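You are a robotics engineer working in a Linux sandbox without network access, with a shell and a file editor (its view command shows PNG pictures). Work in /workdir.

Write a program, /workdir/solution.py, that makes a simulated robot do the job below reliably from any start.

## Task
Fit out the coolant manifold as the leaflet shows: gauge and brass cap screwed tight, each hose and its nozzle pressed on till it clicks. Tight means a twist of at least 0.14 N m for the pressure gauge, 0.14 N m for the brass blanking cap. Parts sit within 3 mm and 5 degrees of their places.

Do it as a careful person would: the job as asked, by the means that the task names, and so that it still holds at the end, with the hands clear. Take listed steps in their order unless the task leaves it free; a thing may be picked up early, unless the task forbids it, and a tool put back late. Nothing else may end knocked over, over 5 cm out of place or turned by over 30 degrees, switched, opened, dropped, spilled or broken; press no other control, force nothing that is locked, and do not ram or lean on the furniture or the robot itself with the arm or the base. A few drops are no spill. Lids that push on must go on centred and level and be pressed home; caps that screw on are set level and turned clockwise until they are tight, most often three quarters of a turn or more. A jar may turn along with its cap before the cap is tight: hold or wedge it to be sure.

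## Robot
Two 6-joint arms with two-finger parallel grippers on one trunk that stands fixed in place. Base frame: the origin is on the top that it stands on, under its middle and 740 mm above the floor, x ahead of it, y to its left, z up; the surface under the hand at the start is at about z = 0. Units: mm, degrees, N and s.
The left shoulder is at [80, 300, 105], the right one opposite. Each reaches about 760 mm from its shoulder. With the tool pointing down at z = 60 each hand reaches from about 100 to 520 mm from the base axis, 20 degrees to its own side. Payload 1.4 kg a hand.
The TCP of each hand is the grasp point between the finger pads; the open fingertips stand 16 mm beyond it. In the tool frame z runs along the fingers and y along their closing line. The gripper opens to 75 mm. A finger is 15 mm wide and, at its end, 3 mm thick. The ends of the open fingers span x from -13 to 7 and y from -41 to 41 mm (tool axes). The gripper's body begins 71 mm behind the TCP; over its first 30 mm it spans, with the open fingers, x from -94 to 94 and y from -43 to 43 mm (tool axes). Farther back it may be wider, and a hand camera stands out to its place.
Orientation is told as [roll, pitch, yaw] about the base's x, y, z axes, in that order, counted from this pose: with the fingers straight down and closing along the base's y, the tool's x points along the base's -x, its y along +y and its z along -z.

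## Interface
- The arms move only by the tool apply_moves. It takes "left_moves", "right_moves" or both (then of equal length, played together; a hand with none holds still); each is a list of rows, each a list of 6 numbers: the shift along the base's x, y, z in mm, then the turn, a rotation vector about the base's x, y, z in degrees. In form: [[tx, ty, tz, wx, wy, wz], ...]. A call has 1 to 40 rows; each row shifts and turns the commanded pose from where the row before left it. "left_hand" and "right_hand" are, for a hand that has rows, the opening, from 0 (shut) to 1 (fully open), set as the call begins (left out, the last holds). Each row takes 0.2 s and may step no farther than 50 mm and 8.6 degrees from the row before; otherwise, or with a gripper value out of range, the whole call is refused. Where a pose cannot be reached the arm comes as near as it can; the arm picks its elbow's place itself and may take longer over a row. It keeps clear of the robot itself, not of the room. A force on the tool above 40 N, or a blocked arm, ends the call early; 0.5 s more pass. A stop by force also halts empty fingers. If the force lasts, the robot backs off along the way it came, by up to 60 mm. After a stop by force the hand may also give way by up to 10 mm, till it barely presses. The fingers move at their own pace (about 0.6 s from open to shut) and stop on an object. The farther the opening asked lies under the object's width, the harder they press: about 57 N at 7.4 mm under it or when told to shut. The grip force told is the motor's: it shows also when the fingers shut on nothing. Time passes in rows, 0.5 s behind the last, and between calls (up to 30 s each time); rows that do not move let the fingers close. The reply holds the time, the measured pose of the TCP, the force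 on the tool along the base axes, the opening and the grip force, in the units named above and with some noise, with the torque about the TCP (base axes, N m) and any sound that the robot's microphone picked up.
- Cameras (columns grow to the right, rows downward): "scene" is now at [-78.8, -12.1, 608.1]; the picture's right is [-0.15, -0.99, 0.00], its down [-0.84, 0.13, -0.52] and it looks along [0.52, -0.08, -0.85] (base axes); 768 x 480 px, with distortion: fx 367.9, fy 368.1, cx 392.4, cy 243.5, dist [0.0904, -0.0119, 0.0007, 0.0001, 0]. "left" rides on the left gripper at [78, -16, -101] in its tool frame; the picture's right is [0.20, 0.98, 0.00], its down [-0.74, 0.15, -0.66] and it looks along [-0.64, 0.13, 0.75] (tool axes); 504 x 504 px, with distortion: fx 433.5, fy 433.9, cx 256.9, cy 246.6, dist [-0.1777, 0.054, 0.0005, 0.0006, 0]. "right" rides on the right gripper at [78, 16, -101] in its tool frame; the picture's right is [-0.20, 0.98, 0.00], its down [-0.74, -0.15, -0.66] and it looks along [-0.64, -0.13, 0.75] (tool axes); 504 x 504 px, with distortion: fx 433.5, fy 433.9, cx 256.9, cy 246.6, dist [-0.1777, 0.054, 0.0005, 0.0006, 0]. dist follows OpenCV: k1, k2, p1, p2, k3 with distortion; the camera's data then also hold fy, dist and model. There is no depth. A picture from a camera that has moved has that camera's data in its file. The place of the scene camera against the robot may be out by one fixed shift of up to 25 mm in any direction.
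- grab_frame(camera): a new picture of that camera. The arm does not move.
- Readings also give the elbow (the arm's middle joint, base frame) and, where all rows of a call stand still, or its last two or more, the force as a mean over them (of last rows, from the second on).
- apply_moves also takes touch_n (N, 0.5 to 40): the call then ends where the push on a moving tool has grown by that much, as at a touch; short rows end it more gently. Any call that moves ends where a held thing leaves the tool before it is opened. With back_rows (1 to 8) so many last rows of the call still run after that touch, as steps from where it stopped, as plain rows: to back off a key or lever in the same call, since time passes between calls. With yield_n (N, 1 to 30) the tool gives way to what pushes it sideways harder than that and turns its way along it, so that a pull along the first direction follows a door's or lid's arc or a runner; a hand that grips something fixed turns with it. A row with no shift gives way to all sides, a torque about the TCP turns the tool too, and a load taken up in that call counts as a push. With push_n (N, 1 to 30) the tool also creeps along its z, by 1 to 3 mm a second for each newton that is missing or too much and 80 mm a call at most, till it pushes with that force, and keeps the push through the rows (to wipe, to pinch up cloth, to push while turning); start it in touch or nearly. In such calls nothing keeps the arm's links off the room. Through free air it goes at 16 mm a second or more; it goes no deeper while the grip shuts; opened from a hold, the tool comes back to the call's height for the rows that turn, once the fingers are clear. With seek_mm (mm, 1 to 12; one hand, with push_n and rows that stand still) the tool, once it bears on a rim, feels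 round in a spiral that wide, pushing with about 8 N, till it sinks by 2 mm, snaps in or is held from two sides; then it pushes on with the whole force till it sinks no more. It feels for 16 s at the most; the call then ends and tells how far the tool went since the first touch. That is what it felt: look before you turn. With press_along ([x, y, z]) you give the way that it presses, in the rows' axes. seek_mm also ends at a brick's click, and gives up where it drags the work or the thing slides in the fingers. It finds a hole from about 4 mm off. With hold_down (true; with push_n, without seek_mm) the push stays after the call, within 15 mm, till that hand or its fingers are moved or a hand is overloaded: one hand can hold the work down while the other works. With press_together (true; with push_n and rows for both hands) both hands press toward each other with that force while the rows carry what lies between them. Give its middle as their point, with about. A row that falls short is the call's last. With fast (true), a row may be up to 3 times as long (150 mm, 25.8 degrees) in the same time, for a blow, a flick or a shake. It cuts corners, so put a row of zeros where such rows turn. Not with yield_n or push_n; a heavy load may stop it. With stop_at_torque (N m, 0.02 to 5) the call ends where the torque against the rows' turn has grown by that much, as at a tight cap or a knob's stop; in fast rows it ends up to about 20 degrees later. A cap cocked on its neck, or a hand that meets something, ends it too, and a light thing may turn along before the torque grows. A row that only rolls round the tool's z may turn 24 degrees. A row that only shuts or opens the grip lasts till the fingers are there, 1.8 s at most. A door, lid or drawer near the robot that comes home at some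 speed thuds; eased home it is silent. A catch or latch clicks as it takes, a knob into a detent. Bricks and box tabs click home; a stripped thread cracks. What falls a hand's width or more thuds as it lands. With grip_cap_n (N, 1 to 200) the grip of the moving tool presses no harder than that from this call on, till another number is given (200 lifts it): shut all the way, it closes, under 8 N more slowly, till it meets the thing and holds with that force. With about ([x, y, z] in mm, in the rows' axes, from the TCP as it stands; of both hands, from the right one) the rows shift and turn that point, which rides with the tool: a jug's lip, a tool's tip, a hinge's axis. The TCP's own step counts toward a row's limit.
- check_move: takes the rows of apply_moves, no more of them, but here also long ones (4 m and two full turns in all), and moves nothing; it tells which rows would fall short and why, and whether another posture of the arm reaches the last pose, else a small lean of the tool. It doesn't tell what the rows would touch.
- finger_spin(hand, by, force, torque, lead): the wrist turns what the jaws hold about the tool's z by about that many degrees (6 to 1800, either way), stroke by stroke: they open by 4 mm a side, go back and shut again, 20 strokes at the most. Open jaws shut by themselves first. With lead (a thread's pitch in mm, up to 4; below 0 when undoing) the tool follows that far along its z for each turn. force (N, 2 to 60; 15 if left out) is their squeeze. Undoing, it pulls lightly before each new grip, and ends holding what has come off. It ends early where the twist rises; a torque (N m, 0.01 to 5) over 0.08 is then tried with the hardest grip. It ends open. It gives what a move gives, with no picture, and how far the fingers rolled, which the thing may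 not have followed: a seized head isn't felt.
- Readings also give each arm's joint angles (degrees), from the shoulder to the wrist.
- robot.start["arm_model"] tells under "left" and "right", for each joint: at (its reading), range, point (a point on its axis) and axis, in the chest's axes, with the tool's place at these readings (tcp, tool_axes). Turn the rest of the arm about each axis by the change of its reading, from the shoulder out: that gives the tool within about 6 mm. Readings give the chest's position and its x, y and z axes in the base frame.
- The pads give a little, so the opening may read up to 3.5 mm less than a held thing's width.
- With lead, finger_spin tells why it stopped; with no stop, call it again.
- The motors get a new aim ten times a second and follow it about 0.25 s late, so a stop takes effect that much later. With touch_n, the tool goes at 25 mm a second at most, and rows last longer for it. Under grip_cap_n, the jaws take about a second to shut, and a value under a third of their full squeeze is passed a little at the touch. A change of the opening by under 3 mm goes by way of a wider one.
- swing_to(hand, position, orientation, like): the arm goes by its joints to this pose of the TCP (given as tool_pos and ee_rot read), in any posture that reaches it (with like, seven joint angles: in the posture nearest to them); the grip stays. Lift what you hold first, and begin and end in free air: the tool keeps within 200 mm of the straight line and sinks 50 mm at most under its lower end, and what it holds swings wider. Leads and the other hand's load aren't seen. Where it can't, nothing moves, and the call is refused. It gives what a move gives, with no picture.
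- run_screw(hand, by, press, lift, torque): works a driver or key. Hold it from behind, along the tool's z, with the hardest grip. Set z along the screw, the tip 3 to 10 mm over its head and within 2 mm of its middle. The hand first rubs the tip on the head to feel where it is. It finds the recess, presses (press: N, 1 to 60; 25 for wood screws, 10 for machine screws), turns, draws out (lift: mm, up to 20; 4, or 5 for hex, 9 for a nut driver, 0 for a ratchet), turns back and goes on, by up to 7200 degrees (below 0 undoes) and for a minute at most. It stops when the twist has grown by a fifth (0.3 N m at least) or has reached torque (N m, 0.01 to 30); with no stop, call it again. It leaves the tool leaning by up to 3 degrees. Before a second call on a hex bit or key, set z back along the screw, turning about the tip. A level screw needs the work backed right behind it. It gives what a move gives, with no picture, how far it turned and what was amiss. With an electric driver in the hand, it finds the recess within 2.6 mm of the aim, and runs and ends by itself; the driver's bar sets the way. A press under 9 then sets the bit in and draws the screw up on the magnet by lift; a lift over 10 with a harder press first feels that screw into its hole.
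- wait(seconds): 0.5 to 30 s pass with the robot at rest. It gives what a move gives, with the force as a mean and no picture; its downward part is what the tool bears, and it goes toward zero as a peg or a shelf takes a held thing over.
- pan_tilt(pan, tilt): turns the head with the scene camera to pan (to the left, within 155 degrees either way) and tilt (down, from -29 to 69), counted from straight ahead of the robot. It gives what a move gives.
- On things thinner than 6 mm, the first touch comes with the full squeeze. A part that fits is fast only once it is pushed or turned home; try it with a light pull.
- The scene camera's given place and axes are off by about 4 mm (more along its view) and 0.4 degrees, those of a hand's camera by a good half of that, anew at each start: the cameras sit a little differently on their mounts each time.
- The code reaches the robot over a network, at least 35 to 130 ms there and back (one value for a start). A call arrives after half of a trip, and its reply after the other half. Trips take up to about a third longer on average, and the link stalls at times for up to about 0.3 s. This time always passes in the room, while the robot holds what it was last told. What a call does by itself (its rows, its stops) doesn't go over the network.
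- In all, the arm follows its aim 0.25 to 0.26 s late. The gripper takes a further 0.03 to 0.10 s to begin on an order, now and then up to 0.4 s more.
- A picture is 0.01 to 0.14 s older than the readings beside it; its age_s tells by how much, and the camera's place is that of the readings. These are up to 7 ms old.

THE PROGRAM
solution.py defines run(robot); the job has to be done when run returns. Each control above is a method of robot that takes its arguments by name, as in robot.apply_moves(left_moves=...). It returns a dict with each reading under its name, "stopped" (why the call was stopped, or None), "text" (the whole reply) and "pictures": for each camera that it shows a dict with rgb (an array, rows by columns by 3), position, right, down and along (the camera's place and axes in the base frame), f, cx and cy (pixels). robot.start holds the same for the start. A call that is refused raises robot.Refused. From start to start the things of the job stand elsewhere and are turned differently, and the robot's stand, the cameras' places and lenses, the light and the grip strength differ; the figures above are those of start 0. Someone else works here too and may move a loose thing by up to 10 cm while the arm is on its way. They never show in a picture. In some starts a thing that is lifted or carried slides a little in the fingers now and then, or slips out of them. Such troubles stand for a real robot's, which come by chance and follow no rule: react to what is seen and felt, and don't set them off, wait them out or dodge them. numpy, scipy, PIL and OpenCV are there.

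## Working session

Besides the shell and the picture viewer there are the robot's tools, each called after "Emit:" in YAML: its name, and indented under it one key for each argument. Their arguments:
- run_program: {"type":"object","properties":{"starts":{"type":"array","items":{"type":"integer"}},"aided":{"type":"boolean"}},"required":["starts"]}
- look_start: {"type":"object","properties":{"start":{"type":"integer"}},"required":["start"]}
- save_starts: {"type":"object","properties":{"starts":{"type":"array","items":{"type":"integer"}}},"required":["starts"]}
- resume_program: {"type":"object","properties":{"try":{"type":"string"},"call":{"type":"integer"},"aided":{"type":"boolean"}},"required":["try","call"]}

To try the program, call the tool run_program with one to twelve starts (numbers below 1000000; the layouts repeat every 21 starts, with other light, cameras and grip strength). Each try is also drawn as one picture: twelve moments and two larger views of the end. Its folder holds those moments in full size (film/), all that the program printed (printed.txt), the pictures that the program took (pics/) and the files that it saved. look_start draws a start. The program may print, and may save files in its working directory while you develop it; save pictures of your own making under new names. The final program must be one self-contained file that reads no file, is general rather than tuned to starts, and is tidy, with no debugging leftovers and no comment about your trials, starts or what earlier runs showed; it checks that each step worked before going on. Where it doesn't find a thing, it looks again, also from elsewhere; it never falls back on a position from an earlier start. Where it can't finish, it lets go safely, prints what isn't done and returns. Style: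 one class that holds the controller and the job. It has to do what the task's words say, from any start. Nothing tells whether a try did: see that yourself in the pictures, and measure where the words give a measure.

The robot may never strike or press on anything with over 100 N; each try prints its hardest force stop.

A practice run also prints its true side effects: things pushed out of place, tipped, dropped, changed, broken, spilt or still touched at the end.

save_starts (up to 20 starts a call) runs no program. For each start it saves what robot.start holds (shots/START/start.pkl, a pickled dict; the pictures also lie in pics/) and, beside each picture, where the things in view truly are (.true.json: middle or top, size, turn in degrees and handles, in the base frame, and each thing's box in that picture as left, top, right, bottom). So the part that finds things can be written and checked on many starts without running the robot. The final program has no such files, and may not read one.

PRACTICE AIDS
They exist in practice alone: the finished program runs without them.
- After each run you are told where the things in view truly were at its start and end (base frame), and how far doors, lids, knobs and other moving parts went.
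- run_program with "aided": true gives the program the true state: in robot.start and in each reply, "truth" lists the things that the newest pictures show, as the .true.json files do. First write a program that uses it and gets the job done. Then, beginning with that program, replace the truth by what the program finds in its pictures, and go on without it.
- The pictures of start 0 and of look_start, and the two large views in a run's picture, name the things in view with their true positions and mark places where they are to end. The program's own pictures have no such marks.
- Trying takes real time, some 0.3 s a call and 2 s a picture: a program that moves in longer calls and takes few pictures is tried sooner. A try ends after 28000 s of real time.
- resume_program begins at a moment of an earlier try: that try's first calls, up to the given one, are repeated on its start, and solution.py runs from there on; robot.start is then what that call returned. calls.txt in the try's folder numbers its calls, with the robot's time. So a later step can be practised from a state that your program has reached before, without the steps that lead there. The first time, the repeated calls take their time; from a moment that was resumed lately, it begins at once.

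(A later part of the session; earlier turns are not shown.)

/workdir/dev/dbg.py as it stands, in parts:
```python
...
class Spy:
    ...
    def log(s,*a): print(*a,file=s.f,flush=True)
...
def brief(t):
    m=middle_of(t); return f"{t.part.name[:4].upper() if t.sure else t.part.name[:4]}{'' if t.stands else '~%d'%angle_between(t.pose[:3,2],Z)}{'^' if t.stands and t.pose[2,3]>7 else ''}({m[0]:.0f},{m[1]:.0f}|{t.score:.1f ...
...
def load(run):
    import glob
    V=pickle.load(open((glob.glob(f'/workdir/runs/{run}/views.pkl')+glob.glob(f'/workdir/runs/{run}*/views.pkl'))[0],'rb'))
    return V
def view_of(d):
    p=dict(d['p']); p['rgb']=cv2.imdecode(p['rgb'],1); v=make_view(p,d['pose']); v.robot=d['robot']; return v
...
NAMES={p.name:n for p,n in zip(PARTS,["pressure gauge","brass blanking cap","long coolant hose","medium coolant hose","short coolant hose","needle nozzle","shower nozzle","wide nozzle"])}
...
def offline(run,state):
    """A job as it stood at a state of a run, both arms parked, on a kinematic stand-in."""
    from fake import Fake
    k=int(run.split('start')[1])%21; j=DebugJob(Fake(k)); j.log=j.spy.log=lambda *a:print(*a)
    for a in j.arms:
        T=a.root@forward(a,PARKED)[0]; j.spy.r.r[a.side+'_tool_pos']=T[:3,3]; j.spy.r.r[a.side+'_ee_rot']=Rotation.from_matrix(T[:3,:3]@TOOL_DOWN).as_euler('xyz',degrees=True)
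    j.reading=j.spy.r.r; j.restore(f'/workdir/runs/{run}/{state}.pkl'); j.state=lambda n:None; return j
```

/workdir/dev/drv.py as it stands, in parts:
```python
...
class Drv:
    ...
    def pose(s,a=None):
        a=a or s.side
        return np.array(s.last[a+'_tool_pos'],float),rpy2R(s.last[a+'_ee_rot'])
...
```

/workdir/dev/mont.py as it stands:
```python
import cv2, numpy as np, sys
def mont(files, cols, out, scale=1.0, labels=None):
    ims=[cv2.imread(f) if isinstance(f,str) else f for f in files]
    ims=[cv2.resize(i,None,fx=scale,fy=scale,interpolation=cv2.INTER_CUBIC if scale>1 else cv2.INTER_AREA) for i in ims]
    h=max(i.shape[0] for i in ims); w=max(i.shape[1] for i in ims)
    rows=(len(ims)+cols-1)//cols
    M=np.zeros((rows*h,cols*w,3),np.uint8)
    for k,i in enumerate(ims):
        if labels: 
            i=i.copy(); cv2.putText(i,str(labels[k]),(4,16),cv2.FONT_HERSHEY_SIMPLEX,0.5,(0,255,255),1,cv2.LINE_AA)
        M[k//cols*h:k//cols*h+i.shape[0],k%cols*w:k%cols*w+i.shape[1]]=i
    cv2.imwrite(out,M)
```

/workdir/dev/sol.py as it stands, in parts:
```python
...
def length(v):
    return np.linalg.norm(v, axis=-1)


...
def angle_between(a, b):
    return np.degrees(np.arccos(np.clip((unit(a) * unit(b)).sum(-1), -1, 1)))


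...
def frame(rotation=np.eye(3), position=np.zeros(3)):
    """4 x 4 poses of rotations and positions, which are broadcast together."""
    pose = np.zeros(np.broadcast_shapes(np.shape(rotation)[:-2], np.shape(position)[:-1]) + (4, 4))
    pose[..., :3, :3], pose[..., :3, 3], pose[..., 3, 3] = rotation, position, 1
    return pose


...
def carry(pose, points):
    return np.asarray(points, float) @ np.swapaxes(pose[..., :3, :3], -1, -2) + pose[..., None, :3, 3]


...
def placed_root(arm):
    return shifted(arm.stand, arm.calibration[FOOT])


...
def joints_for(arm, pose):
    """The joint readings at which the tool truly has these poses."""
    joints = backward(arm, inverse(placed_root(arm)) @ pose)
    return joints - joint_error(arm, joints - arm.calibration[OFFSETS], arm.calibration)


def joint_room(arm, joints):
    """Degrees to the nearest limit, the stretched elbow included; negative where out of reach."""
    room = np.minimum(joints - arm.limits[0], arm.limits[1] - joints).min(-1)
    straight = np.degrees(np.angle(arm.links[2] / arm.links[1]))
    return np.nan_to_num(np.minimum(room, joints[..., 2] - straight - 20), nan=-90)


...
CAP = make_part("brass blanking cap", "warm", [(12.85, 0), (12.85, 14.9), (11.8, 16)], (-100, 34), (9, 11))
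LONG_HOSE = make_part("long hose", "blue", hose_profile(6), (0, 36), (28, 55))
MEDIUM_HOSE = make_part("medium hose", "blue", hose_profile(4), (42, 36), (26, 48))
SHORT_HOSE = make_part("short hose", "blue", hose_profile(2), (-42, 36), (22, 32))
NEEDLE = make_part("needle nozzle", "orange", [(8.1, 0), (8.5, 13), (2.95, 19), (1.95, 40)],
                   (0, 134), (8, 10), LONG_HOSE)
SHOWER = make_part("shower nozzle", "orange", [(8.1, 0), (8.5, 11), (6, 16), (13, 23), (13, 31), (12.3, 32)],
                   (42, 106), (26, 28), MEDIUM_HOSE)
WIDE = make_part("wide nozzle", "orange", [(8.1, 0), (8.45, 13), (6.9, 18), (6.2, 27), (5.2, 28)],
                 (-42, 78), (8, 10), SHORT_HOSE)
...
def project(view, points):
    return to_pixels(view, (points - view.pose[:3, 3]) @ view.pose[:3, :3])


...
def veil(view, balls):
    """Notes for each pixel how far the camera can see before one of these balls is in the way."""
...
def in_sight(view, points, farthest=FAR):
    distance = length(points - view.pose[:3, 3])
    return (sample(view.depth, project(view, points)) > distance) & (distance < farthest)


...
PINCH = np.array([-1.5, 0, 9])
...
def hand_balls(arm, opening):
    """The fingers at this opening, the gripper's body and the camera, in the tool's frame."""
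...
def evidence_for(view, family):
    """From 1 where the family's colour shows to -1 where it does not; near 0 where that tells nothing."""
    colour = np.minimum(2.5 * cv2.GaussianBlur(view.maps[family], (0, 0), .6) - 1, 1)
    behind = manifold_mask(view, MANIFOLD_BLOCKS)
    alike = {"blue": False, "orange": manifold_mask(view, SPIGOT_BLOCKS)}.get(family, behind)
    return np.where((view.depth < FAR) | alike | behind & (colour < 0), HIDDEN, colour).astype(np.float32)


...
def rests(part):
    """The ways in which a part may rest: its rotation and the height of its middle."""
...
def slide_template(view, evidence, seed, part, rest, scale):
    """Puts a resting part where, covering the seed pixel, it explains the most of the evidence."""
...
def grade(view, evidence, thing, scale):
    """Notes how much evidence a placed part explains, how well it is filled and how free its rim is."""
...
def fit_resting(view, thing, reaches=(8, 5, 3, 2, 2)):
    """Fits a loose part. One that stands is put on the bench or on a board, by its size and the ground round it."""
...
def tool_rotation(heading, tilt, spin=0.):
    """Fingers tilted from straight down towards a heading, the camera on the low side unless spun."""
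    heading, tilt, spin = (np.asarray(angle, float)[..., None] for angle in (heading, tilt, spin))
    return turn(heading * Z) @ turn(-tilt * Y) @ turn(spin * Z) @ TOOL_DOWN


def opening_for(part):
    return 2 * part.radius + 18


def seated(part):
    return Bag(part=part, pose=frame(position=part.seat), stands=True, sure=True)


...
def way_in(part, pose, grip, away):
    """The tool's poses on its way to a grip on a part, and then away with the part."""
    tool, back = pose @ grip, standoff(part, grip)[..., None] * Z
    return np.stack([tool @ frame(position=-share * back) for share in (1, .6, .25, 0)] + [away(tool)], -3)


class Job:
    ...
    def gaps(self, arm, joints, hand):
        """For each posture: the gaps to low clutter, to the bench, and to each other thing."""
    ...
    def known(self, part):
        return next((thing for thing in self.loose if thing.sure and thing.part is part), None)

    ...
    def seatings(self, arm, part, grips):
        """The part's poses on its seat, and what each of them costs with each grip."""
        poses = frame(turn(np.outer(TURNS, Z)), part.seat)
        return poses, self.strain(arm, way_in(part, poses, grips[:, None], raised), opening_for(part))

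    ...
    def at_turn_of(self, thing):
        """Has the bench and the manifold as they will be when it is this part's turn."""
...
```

```bash
cd /workdir; for d in runs/02[5789]_*; do awk -v d=$(basename $d) '/^DIRECT/{last=$2} /LOCATE/{loc=$3" "$4} /SETBACK/ && /not where|otherwise/{printf "%s %s %s", d, last, substr($0,17,22); want=1} /^DIRECT/ && want{print "      ->", $2; want=0}' $d/log.txt; done 2>/dev/null | cut -c1-190
```

```text
025_start4  'it is not where it wa025_start4  'it is not where it wa028_start18 PRES(88,-67|1.8) 'it is not where it wa      -> PRES(95,28|1.9)
028_start19 BRAS(38,49|1.7) 'it lies otherwise tha      -> BRAS(37,50|1.7)
028_start19 SHOR~90(-56,-74|1.8) 'it is not where it wa      -> SHOR~91(-56,-74|1.8)
028_start19 SHOR~91(-56,-74|1.8) 'it is not where it wa      -> SHOR~91(-56,-74|1.8)
028_start19 SHOR~91(-56,-74|1.8) 'it is not where it wa      -> SHOR~90(-56,-74|1.8)
028_start19 SHOR~90(-56,-74|1.8) 'it is not where it wa      -> SHOR~91(-57,-74|1.8)
028_start2 PRES(97,121|1.9) 'it is not where it wa      -> PRES(56,56|1.9)
028_start5 NEED(68,107|1.9) 'it is not where it wa      -> NEED(69,106|1.8)
028_start5 NEED(69,106|1.8) 'it is not where it wa      -> NEED(69,106|1.8)
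029_start17 NEED(69,62|1.9) 'it is not where it wa      -> NEED(69,63|1.9)
029_start17 NEED(69,63|1.9) 'it is not where it wa      -> NEED(70,60|1.8)
029_start17 NEED(70,60|1.8) 'it is not where it wa      -> SHOW(-110,-101|1.9)
```

```bash
cd /workdir; awk '/LOCATE brass/{c++} c==1' runs/028_start12/log.txt | grep -v "^  [0-9]* [lr] \|loose" | cut -c1-150 | head -50
```

```text
==== LOCATE brass blanking cap
STATE st141.pkl call 141
144 scene 17
   found show(-84,-281|0.8) wide(-94,-193|0.8) need(77,19|0.6) bras(97,409|0.6) shor(-98,12|0.8) long(63,207|0.7) shor(18,208|0.9)
147 view 18 left placed [-29.3   1.2 -12.7   0.9  -4.2  -3.5]
150 view 19 left placed [ 2.   3.2  0.8 -0.3 -0.6 -0.3]
153 view 20 left placed [ 1.5  0.2  0.9  0.2 -0.4  0.2]
156 view 21 left placed [ 3.1  1.3 -0.   0.2  0.  -0.1]
159 view 22 left placed [ 1.1 -1.   1.4  0.1 -0.3  0.4]
162 view 23 left placed [ 1.1  0.2  1.6 -0.  -0.4  0.2]
165 view 24 left - 
   found long^(57,234|1.5)
170 scene 25
   found show(-84,-281|0.8) wide(-94,-193|0.8) need(77,19|0.6) bras(97,409|0.6) shor(-98,12|0.8) long(63,207|0.7) shor(18,208|0.9)
175 view 26 left - 
   found wide~111(17,338|1.2)
180 scene 27
   found wide(-94,-193|0.8) show(-86,-280|0.9) need(77,19|0.6) bras(97,409|0.6) shor(-98,12|0.8) long(63,207|0.7) shor(18,208|0.9)
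185 view 28 left - 
   found wide~112(18,339|1.2)
190 view 29 right placed [ 0.3  0.7  0.7  0.1 -0.3  0. ]
   found SHOR(-98,13|1.9)
193 view 30 right - 
   found wide^(83,8|1.4)
196 view 31 right - 
   found 
199 view 32 right placed [-1.4 -0.3  0.3  0.   0.2  0.1]
   found WIDE^(-100,-191|1.8) bras~25(14,-137|1.5)
202 view 33 right placed [-1.3 -0.4  0.4  0.   0.1  0.1]
   found show(-83,-285|1.9) bras~24(14,-136|1.6)
205 view 34 right placed [-0.3  0.4  0.2  0.2  0.   0. ]
   found bras~27(15,-136|1.5)
208 view 35 right placed [-0.2  0.1  0.7  0.2 -0.1  0.1]
   found need^(-98,-190|1.8) bras~27(15,-137|1.3)
211 view 36 right placed [-0.7  0.7  0.9 -0.   0.   0. ]
   found NEED(80,18|1.8) bras~40(168,36|1.1) long^(64,208|1.7)
214 view 37 right - 
   found NEED(79,19|1.8) bras~90(11,-28|1.0)
217 view 38 right placed [ 0.  -0.2  0.3  0.1  0.  -0.1]
   found NEED(81,17|1.8) bras~28(15,-136|1.2) bras~51(-18,-35|1.0) bras~51(-19,-9|1.1) bras~51(-19,17|1.1) bras~91(-12,-58|0.8) bras~76(-12,37|0.9) sh
220 view 39 right placed [-0.2 -0.4  0.1  0.  -0.  -0. ]
   found NEED(80,17|1.8) SHOR(-98,11|1.8)
223 view 40 right placed [-0.3 -0.   0.5  0.1 -0.1  0. ]
   found WIDE(79,17|1.9) bras~103(14,-21|0.9) bras~74(14,17|0.9) SHOR(-99,12|1.6)
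226 view 41 right placed [-0.5 -0.3  0.2  0.   0.1 -0.1]
   found NEED(80,17|1.9) SHOR(-98,11|1.6)
229 view 42 right placed [-0.8 -0.   0.3 -0.   0.   0.1]
   found NEED(80,17|1.8) SHOR(-98,11|1.8)
232 view 43 right placed [-0.4 -0.3  0.2 -0.1 -0.   0. ]
   found NEED(80,17|1.8) SHOR(-98,11|1.7)
```

```bash
cd /workdir; grep -n "LOCATE\|DIRECT\|REMOVAL\|SETBACK\|again\|grasped\|SET DOWN\|view" runs/028_start19/log.txt | grep -B1 -A0 "SETBACK\|DIRECT\|REMOVAL\|grasped" | grep -v "^--" | cut -c1-120 | head -60
```

```text
29:33 view 10 right placed [-0.2 -1.7 -0.3 -0.   0.  -0.1]
32:DIRECT PRES(107,-2|1.9) 0 cost 100.0  1.0s
37:REMOVAL PRES(107,-2|1.9) right 16 lean -12 h 26 to [-129.9   30.1    0. ] 7.8s
48:   again [-0.2  0.3  0.4  0.  -0.3  0. ] [108.6  -4.4   0.6]
56:   grasped lean -12 h 26
78:68 view 16 right placed [-0.3 -1.7 -0.3 -0.2  0.  -0.2]
81:DIRECT PRES(-129,30|1.9) 13 cost 1.1 lean 0 h 26 0.7s
88:   again [-0.1 -0.   0.1 -0.1  0.2 -0. ] [-130.    29.8    0.9]
92:   grasped lean 0 h 26
230:201 view 31 right placed [-0.6 -1.2  0.1  0.2 -0.  -0. ]
233:DIRECT BRAS(38,49|1.7) 0 cost 100.0  0.7s
238:REMOVAL BRAS(38,49|1.7) right 5 lean 9 h 12 to [-130.    30.8    0. ] 6.8s
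241:205 view 32 right placed [-0.3  0.8  0.6 -0.   0.1  0.1]
242:SETBACK Setback('it lies otherwise than it seemed')
253:213 view 34 right placed [-0.3 -1.4  0.   0.1 -0.  -0.1]
256:DIRECT BRAS(37,50|1.7) 0 cost 100.0  0.6s
261:REMOVAL BRAS(37,50|1.7) right 3 lean 9 h 11 to [-132.9   51.5    0. ] 6.7s
265:   again [ -0.5  -0.9   5.1  -5.7 -23.3  -0.1] [37.  48.7  5.2]
272:SETBACK Setback('the hand does not get to its place')
283:231 view 37 right placed [-0.5 -1.2 -0.4  0.  -0.1 -0.1]
286:DIRECT BRAS(38,49|1.8) 0 cost 100.0  0.6s
291:REMOVAL BRAS(38,49|1.8) right 2 lean 9 h 11 to [-131.1   45.7    0. ] 6.7s
301:   again [-9.3  1.8  9.4  0.1 -0.   0. ] [29.3 50.3  9.2]
309:   grasped lean 9 h 11
330:264 view 43 right placed [-0.1 -1.4 -0.2 -0.1 -0.2 -0.2]
333:DIRECT BRAS(-131,48|1.9) 13 cost 1.2 lean 0 h 11 0.9s
343:   again [ 0.2 -0.4 -0.1  0.1 -0.1 -0. ] [-131.5   47.6    0.1]
350:   grasped lean 0 h 11
439:360 view 52 right - 
442:DIRECT MEDI^(130,210|1.9) 21 cost 2.9 lean 55 h 45 2.0s
450:366 view 54 right placed [ 0.1 -0.7 -0.1 -0.  -0.2 -0.1]
453:DIRECT SHOR~90(-56,-74|1.8) 2 cost 15.1 lean -60 h 33 1.2s
458:REMOVAL SHOR~90(-56,-74|1.8) none 11.5s
470:375 view 57 right - 
473:DIRECT NEED(9,-293|1.9) 30 cost 3.2 lean 21 h 13 1.6s
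481:381 view 59 right placed [ 0.1 -1.2 -0.1 -0.  -0.2 -0.1]
484:DIRECT SHOW(-129,-71|1.9) 37 cost 1.7 lean 18 h 28 1.6s
492:387 view 61 right - 
495:DIRECT WIDE^(-75,-230|1.8) 38 cost 3.9 lean 30 h 13 1.7s
503:393 view 63 right - 
506:DIRECT LONG^(182,214|1.8) 8 cost 4.0 lean 37 h 55 0.9s
510:   again [ 2.2 -1.7 -1.2 -0.2  0.8 -0. ] [184.5 212.2   9. ]
517:SETBACK Setback('the hand does not get to its place')
528:411 view 66 right - 
531:DIRECT LONG^(185,212|1.9) 8 cost 3.3 lean 38 h 55 1.4s
543:   again [-2.4  2.6  1.6  0.3 -0.4 -0. ] [182.1 214.2  10.7]
547:   grasped lean 38 h 55
583:455 view 75 right - 
586:DIRECT MEDI^(128,213|1.9) 20 cost 2.8 lean 50 h 43 1.7s
598:   again [-1.   1.3  1.8  0.2 -0.2 -0. ] [126.7 211.6  11.8]
603:   grasped lean 50 h 43
635:497 view 83 right placed [-0.  -1.1 -0.1  0.  -0.2 -0.1]
638:DIRECT SHOR~90(-56,-74|1.8) 4 cost 14.3 lean -60 h 34 0.7s
645:504 view 85 right - 
646:SETBACK Setback('it is not where it was')
657:512 view 87 right placed [-0.2 -0.6 -0.1 -0.  -0.2  0. ]
660:DIRECT SHOR~91(-56,-74|1.8) 2 cost 16.3 lean -59 h 28 0.8s
665:REMOVAL SHOR~91(-56,-74|1.8) none 10.6s
672:519 view 89 right - 
673:SETBACK Setback('it is not where it was')
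```

```bash
cd /workdir/dev; python3 vw.py 028_start12 32 33 34 35 028_start19 31 32 35 39 85 89 -full
```

```text
(no output)
```

View /workdir/tmp/m.png

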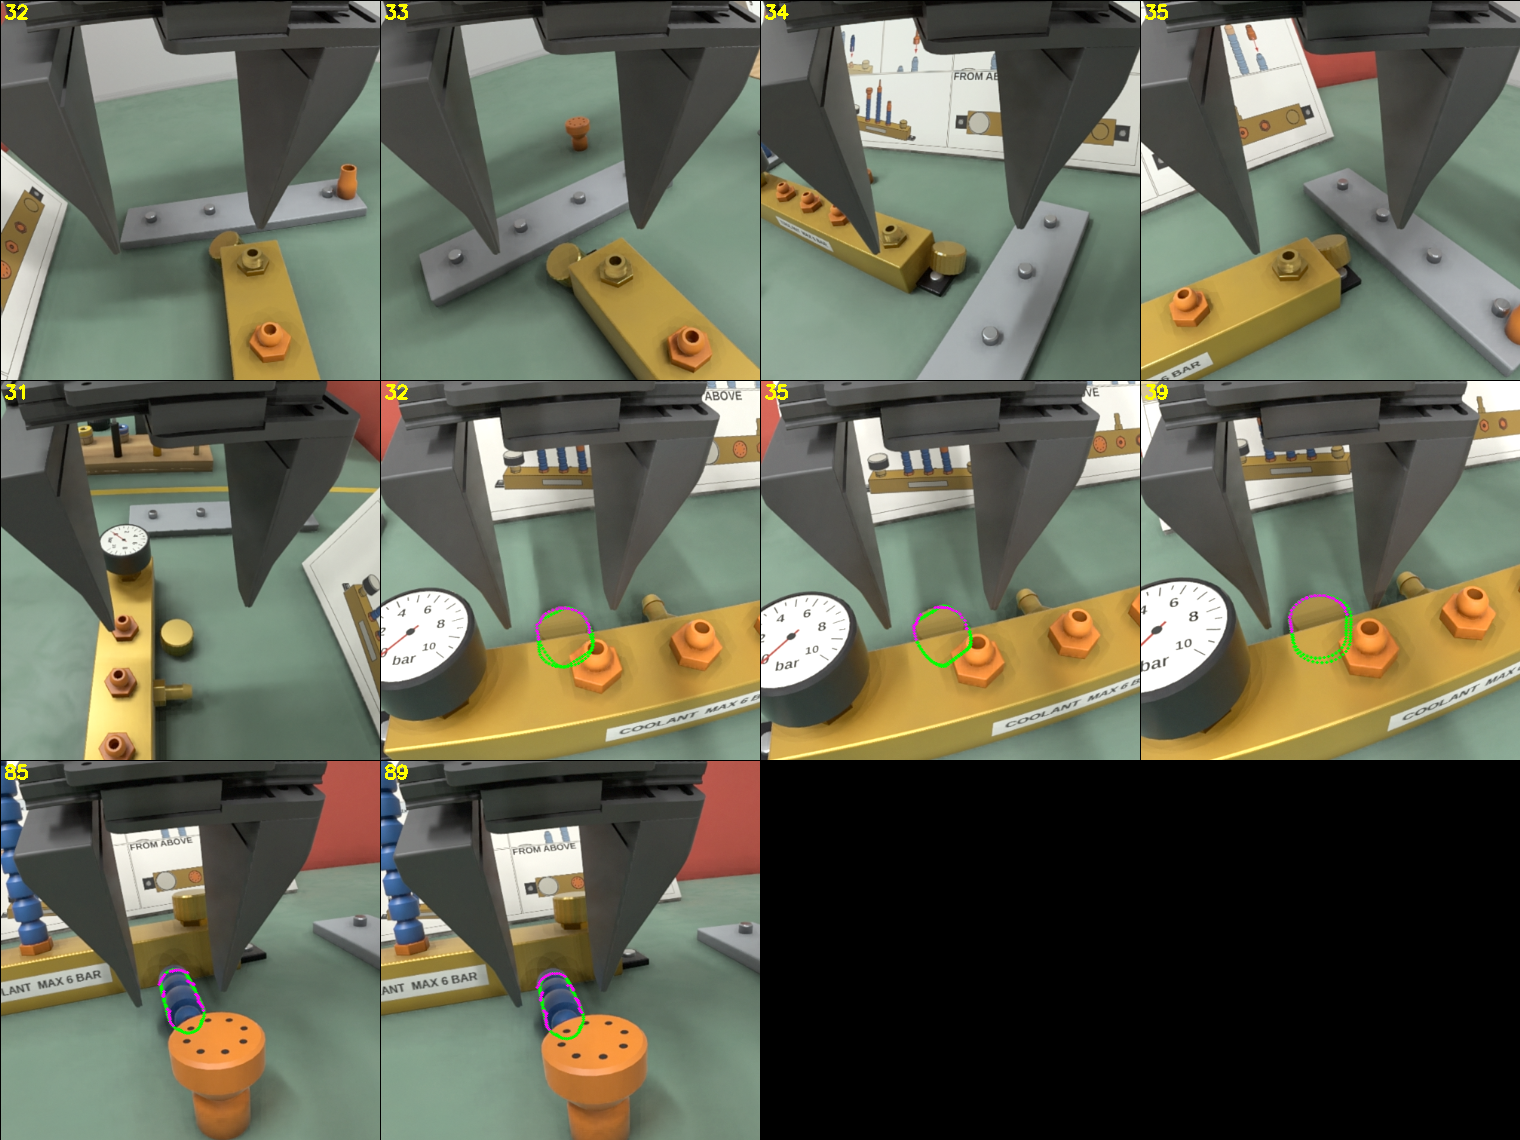

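```bash
cd /workdir/dev; grep -n "BRAS" ../runs/028_start12/log.txt | grep "DIRECT\|REMOVAL" | head -3; grep -n "STATE" ../runs/028_start12/log.txt | head -12 | xargs; grep -n "STATE" ../runs/028_start13/log.txt | head -12 | xargs
cat > t28.py <<'E'
from dbg import *
import io,contextlib
j=offline('028_start13','st'+sys.argv[1]); print([brief(t) for t in j.loose], j.main.side, [a.stand[:3,3] for a in j.arms])
for part in (NEEDLE,SHOWER,WIDE,SHORT_HOSE):
  with j.at_turn_of(seated(part)):
    j.loose=[]
    for arm in j.arms:
        out=[]
        for lean in (-110,-100,-90,-80,-70,-60,60,70,80,90,100,110):
            g=frame(tool_rotation(0,lean),Z*np.mean(part.hold))@frame(position=-PINCH)
            c=j.seatings(arm,part,g[None])[1][0]; out.append('%d:%.0f(%d)'%(lean,min(c.min(),999),(c<20).sum()))
        print(part.name[:5],arm.side,' '.join(out))
E
python3 t28.py $(grep -A1 "LOCATE needle" ../runs/028_start13/log.txt | grep STATE | sed -n 2p | cut -d' ' -f4)
```

```text
518:DIRECT BRAS~24(13,-136|1.3) 0 cost 100.0  0.0s
523:REMOVAL BRAS~24(13,-136|1.3) none 5.8s
1669:DIRECT BRAS~27(15,-136|1.3) 0 cost 100.0  0.0s
17:STATE st21.pkl call 21 151:STATE st141.pkl call 141 325:STATE st292.pkl call 292 329:STATE st294.pkl call 294 456:STATE st402.pkl call 402 460:STATE st404.pkl call 404 525:STATE st454.pkl call 454 529:STATE st456.pkl call 456 668:STATE st573.pkl call 573 672:STATE st575.pkl call 575 790:STATE st676.pkl call 676 794:STATE st678.pkl call 678
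17:STATE st21.pkl call 21 148:STATE st137.pkl call 137 249:STATE st226.pkl call 226 260:STATE st232.pkl call 232 271:STATE st238.pkl call 238 314:STATE st267.pkl call 267 365:STATE st303.pkl call 303 369:STATE st305.pkl call 305 416:STATE st338.pkl call 338 467:STATE st375.pkl call 375 512:STATE st406.pkl call 406 554:STATE st434.pkl call 434
['show(8,-270|0.8)', 'MEDI^(88,244|1.9)', 'LONG^(143,244|1.8)', 'SHOR(125,-0|1.8)', 'WIDE^(81,-166|1.8)', 'NEED~90(-134,34|1.5)'] right [array([-171. ,  432. ,   64.1]), array([-171.2, -168. ,   64.1])]
needl left -110:999(0) -100:999(0) -90:999(0) -80:999(0) -70:3(1) -60:2(2) 60:1(12) 70:1(12) 80:1(9) 90:1(5) 100:999(0) 110:999(0)
needl right -110:999(0) -100:999(0) -90:999(0) -80:2(1) -70:1(2) -60:1(3) 60:1(8) 70:1(7) 80:1(5) 90:999(0) 100:999(0) 110:999(0)
showe left -110:999(0) -100:999(0) -90:999(0) -80:6(1) -70:4(1) -60:5(2) 60:0(13) 70:0(13) 80:0(12) 90:0(11) 100:999(0) 110:999(0)
showe right -110:999(0) -100:999(0) -90:999(0) -80:171(0) -70:129(0) -60:11(3) 60:6(6) 70:4(5) 80:8(3) 90:278(0) 100:999(0) 110:999(0)
wide  left -110:999(0) -100:999(0) -90:999(0) -80:999(0) -70:241(0) -60:4(1) 60:130(0) 70:5(1) 80:121(0) 90:226(0) 100:999(0) 110:999(0)
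wide  right -110:999(0) -100:999(0) -90:999(0) -80:204(0) -70:12(1) -60:2(7) 60:1(5) 70:1(4) 80:135(0) 90:999(0) 100:999(0) 110:999(0)
short left -110:999(0) -100:999(0) -90:999(0) -80:999(0) -70:269(0) -60:4(1) 60:123(0) 70:122(0) 80:216(0) 90:335(0) 100:999(0) 110:999(0)
short right -110:999(0) -100:999(0) -90:999(0) -80:320(0) -70:152(0) -60:122(0) 60:1(5) 70:124(0) 80:999(0) 90:999(0) 100:999(0) 110:999(0)
```

```bash
cd /workdir/dev; cat > t29.py <<'E'
from dbg import *
j=offline('029_start14','st441'); print([brief(t) for t in j.loose], j.main.side, [placed_root(a)[:3,3] for a in j.arms]); print(j.main.limits, j.main.links, j.main.hand, j.main.mount[:3,3])
t=j.known(CAP); part=CAP
for arm in j.arms:
    r=np.random.default_rng(1); n=40000
    heading,lean,height,short=r.uniform([-180,-75,9,0],[180,75,14,4],(n,4)).T
    grips=frame(tool_rotation(heading,lean),np.outer(height,Z))@frame(position=-PINCH-np.outer(short,Z))
    W=way_in(part,t.pose,grips,lifted); q=joints_for(arm,W); room=joint_room(arm,q).min(-1)
    print(arm.side,'reachable',(room>3).sum(),(room>-10).sum(),(room>-19).sum())
    for lim in (3,-12):
        ok=np.flatnonzero(room>lim)[:3000]
        if not len(ok): continue
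        g=j.gaps(arm,q[ok],hand_balls(arm,opening_for(part))*[1,1,1,1.15]).min(-2); worst=g[:,1:].min(-1)
        for i in np.argsort(-worst)[:4]: print('  ',lim,'hd %.0f lean %.0f h %.0f room %.0f'%(heading[ok[i]],lean[ok[i]],height[ok[i]],room[ok[i]]),g[i],q[ok[i],3])
E
python3 t29.py
```

```text
['medi(-15,216|0.8)', 'WIDE(-162,185|1.5)', 'SHOR(-10,-318|1.5)', 'BRAS(-224,-110|1.7)', 'LONG(-164,-258|1.5)', 'NEED(-117,0|1.8)', 'SHOW(-179,76|1.5)'] right [array([-287.8,  509.9,   64. ]), array([-274.9,  -75.6,   62.4])]
[[-148.  -88.  -88.  -88.  -88. -118.]
 [ 173.  118.   85.   88.   88.  118.]] [ 20. +40.9j  -0.+264.1j 245. +60.j   74.  +0.j ] [ 44.   -0.  166.3] [  77.8   16.7 -100.3]
left reachable 2795 3432 3974
   3 hd -136 lean 62 h 14 room 17 [  9.5 -33.3  28.1 184.9  63.6 136.7 134.5 247.3   8.8 119.2 -20.   46.7  87.9 550.8 -32.4] [-73.1  61.6 -38.8  26.9 -52.4  43. ]
   3 hd -139 lean 62 h 13 room 8 [  9.1 -33.8  24.3 180.4  58.3 134.2 135.4 238.2   8.7 115.8 -23.1  55.   88.  535.8 -33.5] [-73.1  66.  -47.9  35.2 -53.9  47.3]
   3 hd -136 lean 61 h 14 room 14 [  8.8 -30.5  26.6 188.4  64.3 140.1 135.5 246.8   8.8 116.8 -22.   47.   88.6 545.7 -35.2] [-73.5  62.8 -41.9  30.2 -51.2  43.9]
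   3 hd -137 lean 61 h 14 room 14 [  7.9 -32.6  26.2 186.6  63.6 138.3 137.7 245.5   8.7 116.5 -21.8  48.9  89.6 545.4 -35.2] [-73.4  63.4 -42.5  30.2 -52.1  44.3]
   -12 hd 42 lean -44 h 12 room -3 [  1.1 -11.9  23.5 167.   65.7 119.3 119.  220.3   8.8 125.6 -13.6  54.8  87.7 502.9 -14.7] [ -71.3   70.1  -52.7   51.8  -40.3 -120.5]
   -12 hd 41 lean -43 h 10 room -7 [  0.2 -11.9  20.7 168.2  65.8 116.2 110.6 215.7   8.8 125.2 -11.6  57.1  92.3 488.8 -14.8] [ -71.5   73.7  -60.3   57.4  -39.2 -119. ]
   -12 hd 43 lean -41 h 14 room -5 [  2.7  -3.1  21.6 175.2  69.9 125.  120.9 222.3   8.9 125.6  -4.4  53.9 101.4 489.2 -14.8] [ -72.    71.5  -58.2   57.3  -36.6 -120.7]
   -12 hd 42 lean -45 h 14 room -3 [  1.  -11.5  23.9 166.1  65.7 119.2 119.9 220.9   8.8 125.5 -13.6  54.8  86.6 504.9 -14.9] [ -71.2   69.7  -51.8   50.9  -40.9 -120.7]
right reachable 19318 24047 25190
   3 hd -43 lean -39 h 10 room 10 [ -2.7  -4.3  91.9 151.   90.  332.6 268.3  35.6   8.8  17.4 108.  153.5 242.1  -3.6 284.3] [-40.7  13.2  46.9  67.9   3.    6.3]
   3 hd -47 lean -39 h 9 room 11 [ -3.2  -4.7  90.8 158.6  98.2 333.3 268.8  35.8   8.8   8.5 111.4 154.  245.4  -4.9 284.6] [-43.5  12.9  47.2  67.6   3.7   7.2]
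   3 hd -54 lean -33 h 11 room 12 [  2.1   5.5  85.3 187.2 113.3 329.6 270.   61.6   8.9  -0.7 115.2 155.1 249.9  -6.  270.4] [-47.9   5.5  49.9  66.5   4.7   9.4]
   3 hd -45 lean -36 h 11 room 11 [ -0.5   1.7  89.3 160.   95.1 331.5 268.3  45.8   8.8  13.3 109.5 153.5 243.5  -6.8 277.9] [-42.1   9.8  48.1  67.4   3.3   7. ]
   -12 hd -43 lean -39 h 10 room 10 [ -2.7  -4.3  91.9 151.   90.  332.6 268.3  35.6   8.8  17.4 108.  153.5 242.1  -3.6 284.3] [-40.7  13.2  46.9  67.9   3.    6.3]
   -12 hd -47 lean -39 h 9 room 11 [ -3.2  -4.7  90.8 158.6  98.2 333.3 268.8  35.8   8.8   8.5 111.4 154.  245.4  -4.9 284.6] [-43.5  12.9  47.2  67.6   3.7   7.2]
   -12 hd -54 lean -33 h 11 room 12 [  2.1   5.5  85.3 187.2 113.3 329.6 270.   61.6   8.9  -0.7 115.2 155.1 249.9  -6.  270.4] [-47.9   5.5  49.9  66.5   4.7   9.4]
   -12 hd -45 lean -36 h 11 room 11 [ -0.5   1.7  89.3 160.   95.1 331.5 268.3  45.8   8.8  13.3 109.5 153.5 243.5  -6.8 277.9] [-42.1   9.8  48.1  67.4   3.3   7. ]
```

```bash
cd /workdir; grep -n -B12 -A6 "^  1517 " runs/028_start12/log.txt | cut -c1-260; grep -n "SETBACK" runs/028_start12/log.txt | cut -c1-150 | tail -12
```

```text
1880-   found 
1881-   loose bras~26(15,-135|1.5) bras~43(171,12|1.3) bras~32(173,43|1.0) bras~106(22,280|1.4) bras~84(215,284|1.3) bras~93(18,493|1.1)
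1882-  1507 l 17  t 2521.4 p [ -2.7 530.3 441.7] F [ 0.2 -0.4  0.3] M [0.02, 0.0, -0.03] o 50.0 0.0 
1883-  1509 r 16  t 2525.5 p [-22.1 225.8 105.9] F [-1.3 -0.4  0.4] M [0.0, 0.0, -0.03] o 74.4 0.0 
1884-1510 view 385 right - 
1885-   found 
1886-   loose bras~26(15,-135|1.5) bras~43(171,12|1.3) bras~32(173,43|1.0) bras~84(215,284|1.3) bras~93(18,493|1.1)
1887-  1512 r 16  t 2530.4 p [ -4.9 -77.  444.2] F [-0.5 -0.3  0.1] M [-0.02, -0.03, -0.01] o 74.4 0.1 
1888-  1514 l 16  t 2534.5 p [150.9 321.5 106.9] F [-0.6  0.4  0.3] M [0.02, 0.03, -0.03] o 50.0 0.1 
1889-1515 view 386 left - 
1890-   found 
1891-   loose bras~26(15,-135|1.5) bras~43(171,12|1.3) bras~32(173,43|1.0) bras~93(18,493|1.1)
1892:  1517 l 14  t 2538.9 p [-15.9 505.   93.9] F [-0.1 -0.  -0.5] M [0.04, -0.02, 0.01] o 50.0 0.0 ['stops so far: 1, the hardest at 40 N', 'stopped in row 14 (left hand): the force on the tool passed its limit ']
1893-  1519 l 3  t 2540.5 p [-19.7 505.7  91.9] F [1.5 0.3 3.2] M [0.04, -0.02, -0.04] o 50.3 0.4 ['stops so far: 1, the hardest at 40 N']
1894-1520 view 387 left - 
1895-   found 
1896-   loose bras~26(15,-135|1.5) bras~43(171,12|1.3) bras~32(173,43|1.0)
1897-  1522 l 13  t 2544.9 p [-10.9 527.4 439.2] F [ 0.1  0.3 -0.3] M [0.0, 0.0, 0.03] o 50.2 0.1 ['stops so far: 1, the hardest at 40 N']
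1898-  1524 r 14  t 2548.5 p [ -24.3 -123.8  104.1] F [1.  0.1 0.3] M [-0.04, 0.02, 0.02] o 74.4 0.1 ['stops so far: 1, the hardest at 40 N']
455:SETBACK Setback('it is not to be found')
524:SETBACK Setback('no hand can get at it')
667:SETBACK Setback('it is not to be found')
789:SETBACK Setback('it is not to be found')
919:SETBACK Setback('it is not to be found')
1099:SETBACK Setback('it is not to be found')
1224:SETBACK Setback('it is not to be found')
1567:SETBACK Setback('the fingers did not close on it')
1675:SETBACK Setback('no hand can get at it')
1802:SETBACK Setback('it is not to be found')
1972:SETBACK Setback('it is not to be found')
2124:SETBACK Setback('it is not to be found')
```

```bash
cd /workdir/dev; python3 vw.py 028_start12 17 24 387 386 -full
```

```text
(no output)
```

View /workdir/tmp/m.png

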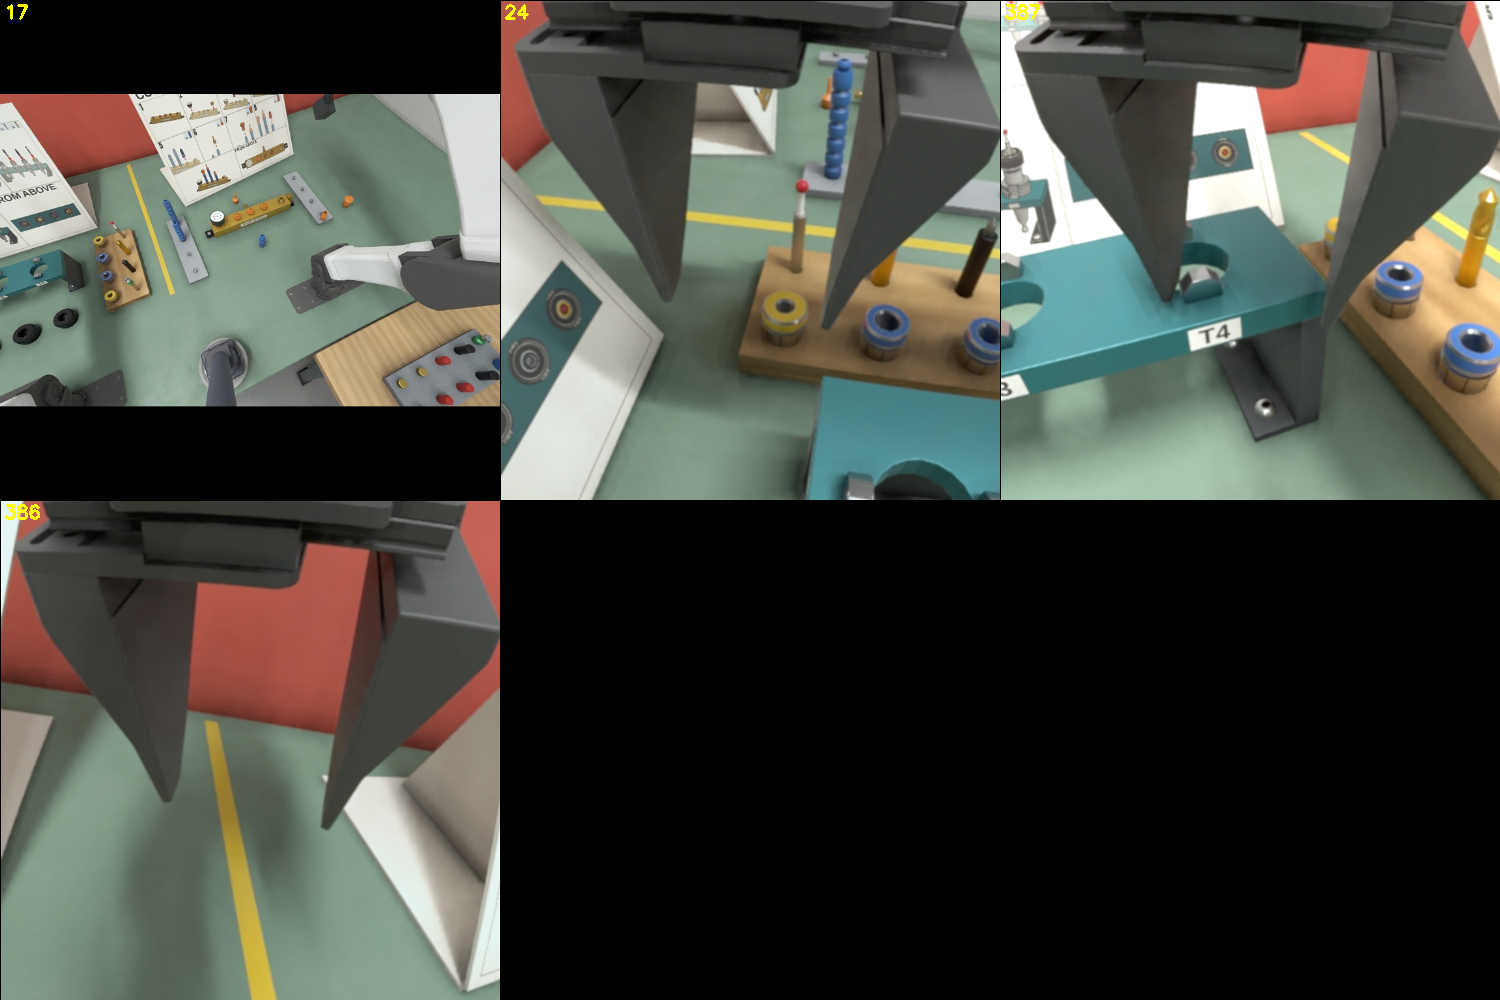

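```bash
cd /workdir/dev; cat det2.py; cat ed.py; cp -r src ../tmp/src_029; python3 - <<'E'
from dbg import *
V=load('029_start17'); d=V[69]; print(d.keys()); print(d['alltruth']['needle nozzle']); print(d['toworld'])
E
```

```text
from det import *
from multiprocessing import Pool
def one(r):
    V=load(r); j=job_for(V); out=[]
    for k,d in enumerate(V):
        if not d.get('tag'): continue
        v=view_of(d); t0=time.time(); F=j.parts_in(v,True); tr=truths(V,d); dt=time.time()-t0; hit=False
        for t in F:
            e,n=min((length(middle_of(t)-c),n) for n,(c,_) in tr.items()); ok=e<30 and n==t.part.name and (tr[n][1]>15)==(angle_between(t.pose[:3,2],Z)>15) and abs(tr[n][0][2]-middle_of(t)[2])<5
            if n==d['tag'] and e<30 and t.sure: hit=True
            out.append(dict(r=r,k=k,ok=ok,tag=n==d['tag'] and e<30,n=n if e<45 else '-',d=desc(t),e=e,dz=middle_of(t)[2]-tr[n][0][2],match=t.match,share=t.share,sure=t.sure,shown=t.shown,dist=length(middle_of(t)-v.pose[:3,3]),dt=dt,pose=t.pose,part=t.part.name))
        if not hit: out.append(dict(r=r,k=k,miss=d['tag']))
    return out
if __name__=='__main__':
    cv2.setNumThreads(1)
    O=sum(Pool(2).map(one,DATA),[]); pickle.dump(O,open('/workdir/tmp/det2.pkl','wb'))
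    print('MISS',' '.join(f"{o['r'][9:]}/{o['k']}{o['miss'][:4]}" for o in O if 'miss' in o)); O=[o for o in O if 'miss' not in o]
    print('time',np.mean([o['dt'] for o in O]),'sure ok',sum(o['sure'] and o['ok'] for o in O))
    for o in O:
        if not o['ok'] and o['sure']: print('BAD',o['r'][9:],o['k'],'T' if o['tag'] else '',o['n'][:5],o['d'],*[f'{k} {o[k]:.2g}' for k in ('e','dz','match','share','shown')],round(o['dist']))
def sub(f,a,b,n=1):
    f='/workdir/dev/'+f; s=open(f).read(); assert s.count(a)==n,(f,a,s.count(a)); open(f,'w').write(s.replace(a,b))
def method(f,name,text):
    """replaces a method (or a top-level function) by text"""
    import re
    f='/workdir/dev/'+f; s=open(f).read(); m=re.search(r'^( *)def '+name+r'\(',s,re.M); ind=m.group(1)
    e=re.search(r'\n\n+(?= {0,%d}\S)'%len(ind),s[m.start():]); end=m.start()+e.start()+1 if e else len(s)
    open(f,'w').write(s[:m.start()]+text.strip('\n')+'\n'+s[end:] if text else s[:m.start()]+s[end+1:])
dict_keys(['p', 'pose', 'robot', 'kind', 'n', 'truth', 'alltruth', 'toworld', 'view', 'tool', 'opening', 'q', 'placed', 'tag'])
{'name': 'needle nozzle', 'centre': [389.0, 164.0, 20.0], 'size': [17.0, 17.0, 40.0], 'yaw': -169.0, 'tilt': 0, 'foot_top_z': [0.0, 40.0]}
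[[   0.7   -0.7    0.   -96.6]
 [   0.7    0.7    0.  -338.3]
 [   0.     0.     1.     2. ]
 [   0.     0.     0.     1. ]]
```

```bash
cd /workdir/dev; cat det.py | head -20; cat > det3.py <<'E'
"""identity margins in the close looks of recent runs"""
from dbg import *
import glob,re
from multiprocessing import Pool
def one(r):
    V=load(r); out=[]; log=open(f'/workdir/runs/{r}/log.txt').read()
    looks=[int(m) for m in re.findall(r'view (\d+) \w+ [^\n]*\n   found',log)][:40]
    for k in looks:
        d=V[k]; v=view_of(d); veil(v,v.robot)
        for fam,parts in (('orange',[NEEDLE,SHOWER,WIDE]),('blue',[LONG_HOSE,MEDIUM_HOSE,SHORT_HOSE])):
            ev=None
            for p in parts:
                t=d['alltruth'].get(NAMES[p.name])
                if not t or not any(x['name']==t['name'] for x in d['truth']): continue
                c=carry(d['toworld'],[t['centre']])[0]
                if length(c[:2]-p.seat[:2])<8 or length(c-v.pose[:3,3])>350 or not in_sight(v,c+np.outer([-1,0,1],Z)*p.height/2*(t['tilt']<10)).all(): continue
                if ev is None: ev=cv2.resize(evidence_for(v,fam),None,fx=.5,fy=.5,interpolation=cv2.INTER_AREA)
                px=project(v,c[None])[0]*.5; y,x=np.indices(ev.shape); w=cv2.GaussianBlur(np.maximum(ev,0),(0,0),3)*(np.hypot(x-px[0],y-px[1])<12)
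                if w.max()<.3: continue
                seed=np.array(cv2.minMaxLoc(w)[3])
                tried=sorted((slide_template(v,ev,seed,q,rest,.5) for q in parts for rest in rests(q)),key=lambda t:-t.gain)[:5]
                for th in tried: fit_resting(v,th); grade(v,ev,th,.5); th.value=th.gain*(1+th.share)*(1 if th.stands else .85)
                a=max([th.value for th in tried if th.part is p],default=1e-3); b=max([th for th in tried if th.part is not p],key=lambda t:t.value,default=None)
                best=max(tried,key=lambda t:t.value)
                out.append((r,k,p.name[:4],t['tilt'],angle_between(v.pose[:3,3]-c,Z),a/b.value if b else 9,b.part.name[:4] if b else '',best.share+best.match,best.shown))
    return out
if __name__=='__main__':
    cv2.setNumThreads(1)
    R=[os.path.basename(x) for x in glob.glob('/workdir/runs/02[89]_*')]
    O=sum(Pool(2).map(one,R),[]); pickle.dump(O,open('/workdir/tmp/det3.pkl','wb'))
    O=[o for o in O if o[7]>1.52 and o[8]>.7]
    for n in ('need','show','wide','long','medi','shor'):
        for lo,hi in ((0,20),(20,30),(30,90)):
            m=np.array([o[5] for o in O if o[2]==n and lo<=o[4]<hi])
            if len(m): print(n,lo,len(m),np.percentile(m,[0,5,25,50]).round(2).tolist())
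    print([(o[0][2:],o[1],o[2],o[3],round(o[4]),round(o[5],2),o[6]) for o in O if o[5]<1.05])
E
time python3 det3.py
```

```text
from dbg import *
from mont import mont
def job_for(V):
    j=Job.__new__(Job); j.covered=np.zeros(MAP_CELLS.shape[:2],bool); j.unseen=~j.covered; j.strewn=j.covered.copy(); j.fitted=[]; j.loose=[]; j.map_bench(view_of(V[0])); return j
def world_of(V):
    if 'W' not in V[0]:
        F=job_for(V).parts_in(view_of(V[0]),False); W=V[-1]['toworld']; B=np.array([middle_of(t) for t in F])
        A=carry(W,[t['centre'] for t in V[0]['truth'] if t['name'] in NAMES.values()])
        for _ in range(3):
            D=B[None]-A[:,None]; D=D[np.arange(len(A)),length(D).argmin(1)]; s=np.median(D,0)*[1,1,0]; A+=s; W=shifted(W,s)
        V[0]['W']=W
    return V[0]['W']
def truths(V,d):
    W=world_of(V); T={**V[-1]['alltruth'],**d['alltruth']}; out={}
    for p in PARTS:
        t=T.get(NAMES[p.name])
        if t: c=carry(W,[t['centre']])[0]; c[2]=t['centre'][2]; out[p.name]=(c,t['tilt'])
    return out
def desc(t): return f"{t.part.name[:5]}{'' if t.stands else '~%d'%angle_between(t.pose[:3,2],Z)}{'^' if t.stands and t.pose[2,3]>5 else ''}"
if __name__=='__main__':
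need 0 8 [0.98, 0.98, 0.99, 1.0]
need 20 2 [1.2, 1.21, 1.23, 1.25]
need 30 91 [0.96, 1.28, 1.35, 1.66]
show 20 2 [1.37, 1.75, 3.27, 5.18]
show 30 65 [1.58, 2.08, 2.3, 2.59]
wide 0 1 [1.21, 1.21, 1.21, 1.21]
wide 20 8 [1.19, 1.25, 1.38, 1.45]
wide 30 60 [1.23, 1.4, 1.64, 1.67]
long 30 37 [0.0, 1.45, 2.29, 2.45]
medi 30 64 [1.16, 1.43, 1.83, 1.95]
shor 20 3 [1.88, 2.6, 5.44, 9.0]
shor 30 69 [1.17, 1.26, 1.44, 1.9]
[('9_start17', 69, 'need', 0, 4, np.float64(1.0), 'wide'), ('9_start17', 72, 'need', 0, 7, np.float64(0.98), 'wide'), ('9_start17', 77, 'need', 0, 3, np.float64(1.0), 'wide'), ('9_start17', 83, 'need', 0, 5, np.float64(1.0), 'wide'), ('9_start17', 85, 'need', 0, 8, np.float64(0.98), 'wide'), ('9_start8', 41, 'need', 0, 63, np.float64(0.96), 'wide'), ('8_start12', 40, 'need', 0, 3, np.float64(1.0), 'wide'), ('9_start20', 33, 'long', 0, 51, np.float64(1.02), 'medi'), ('8_start2', 29, 'long', 0, 51, np.float64(0.0), 'shor')]
real	0m51.208s
user	1m37.408s
sys	0m0.914s
```

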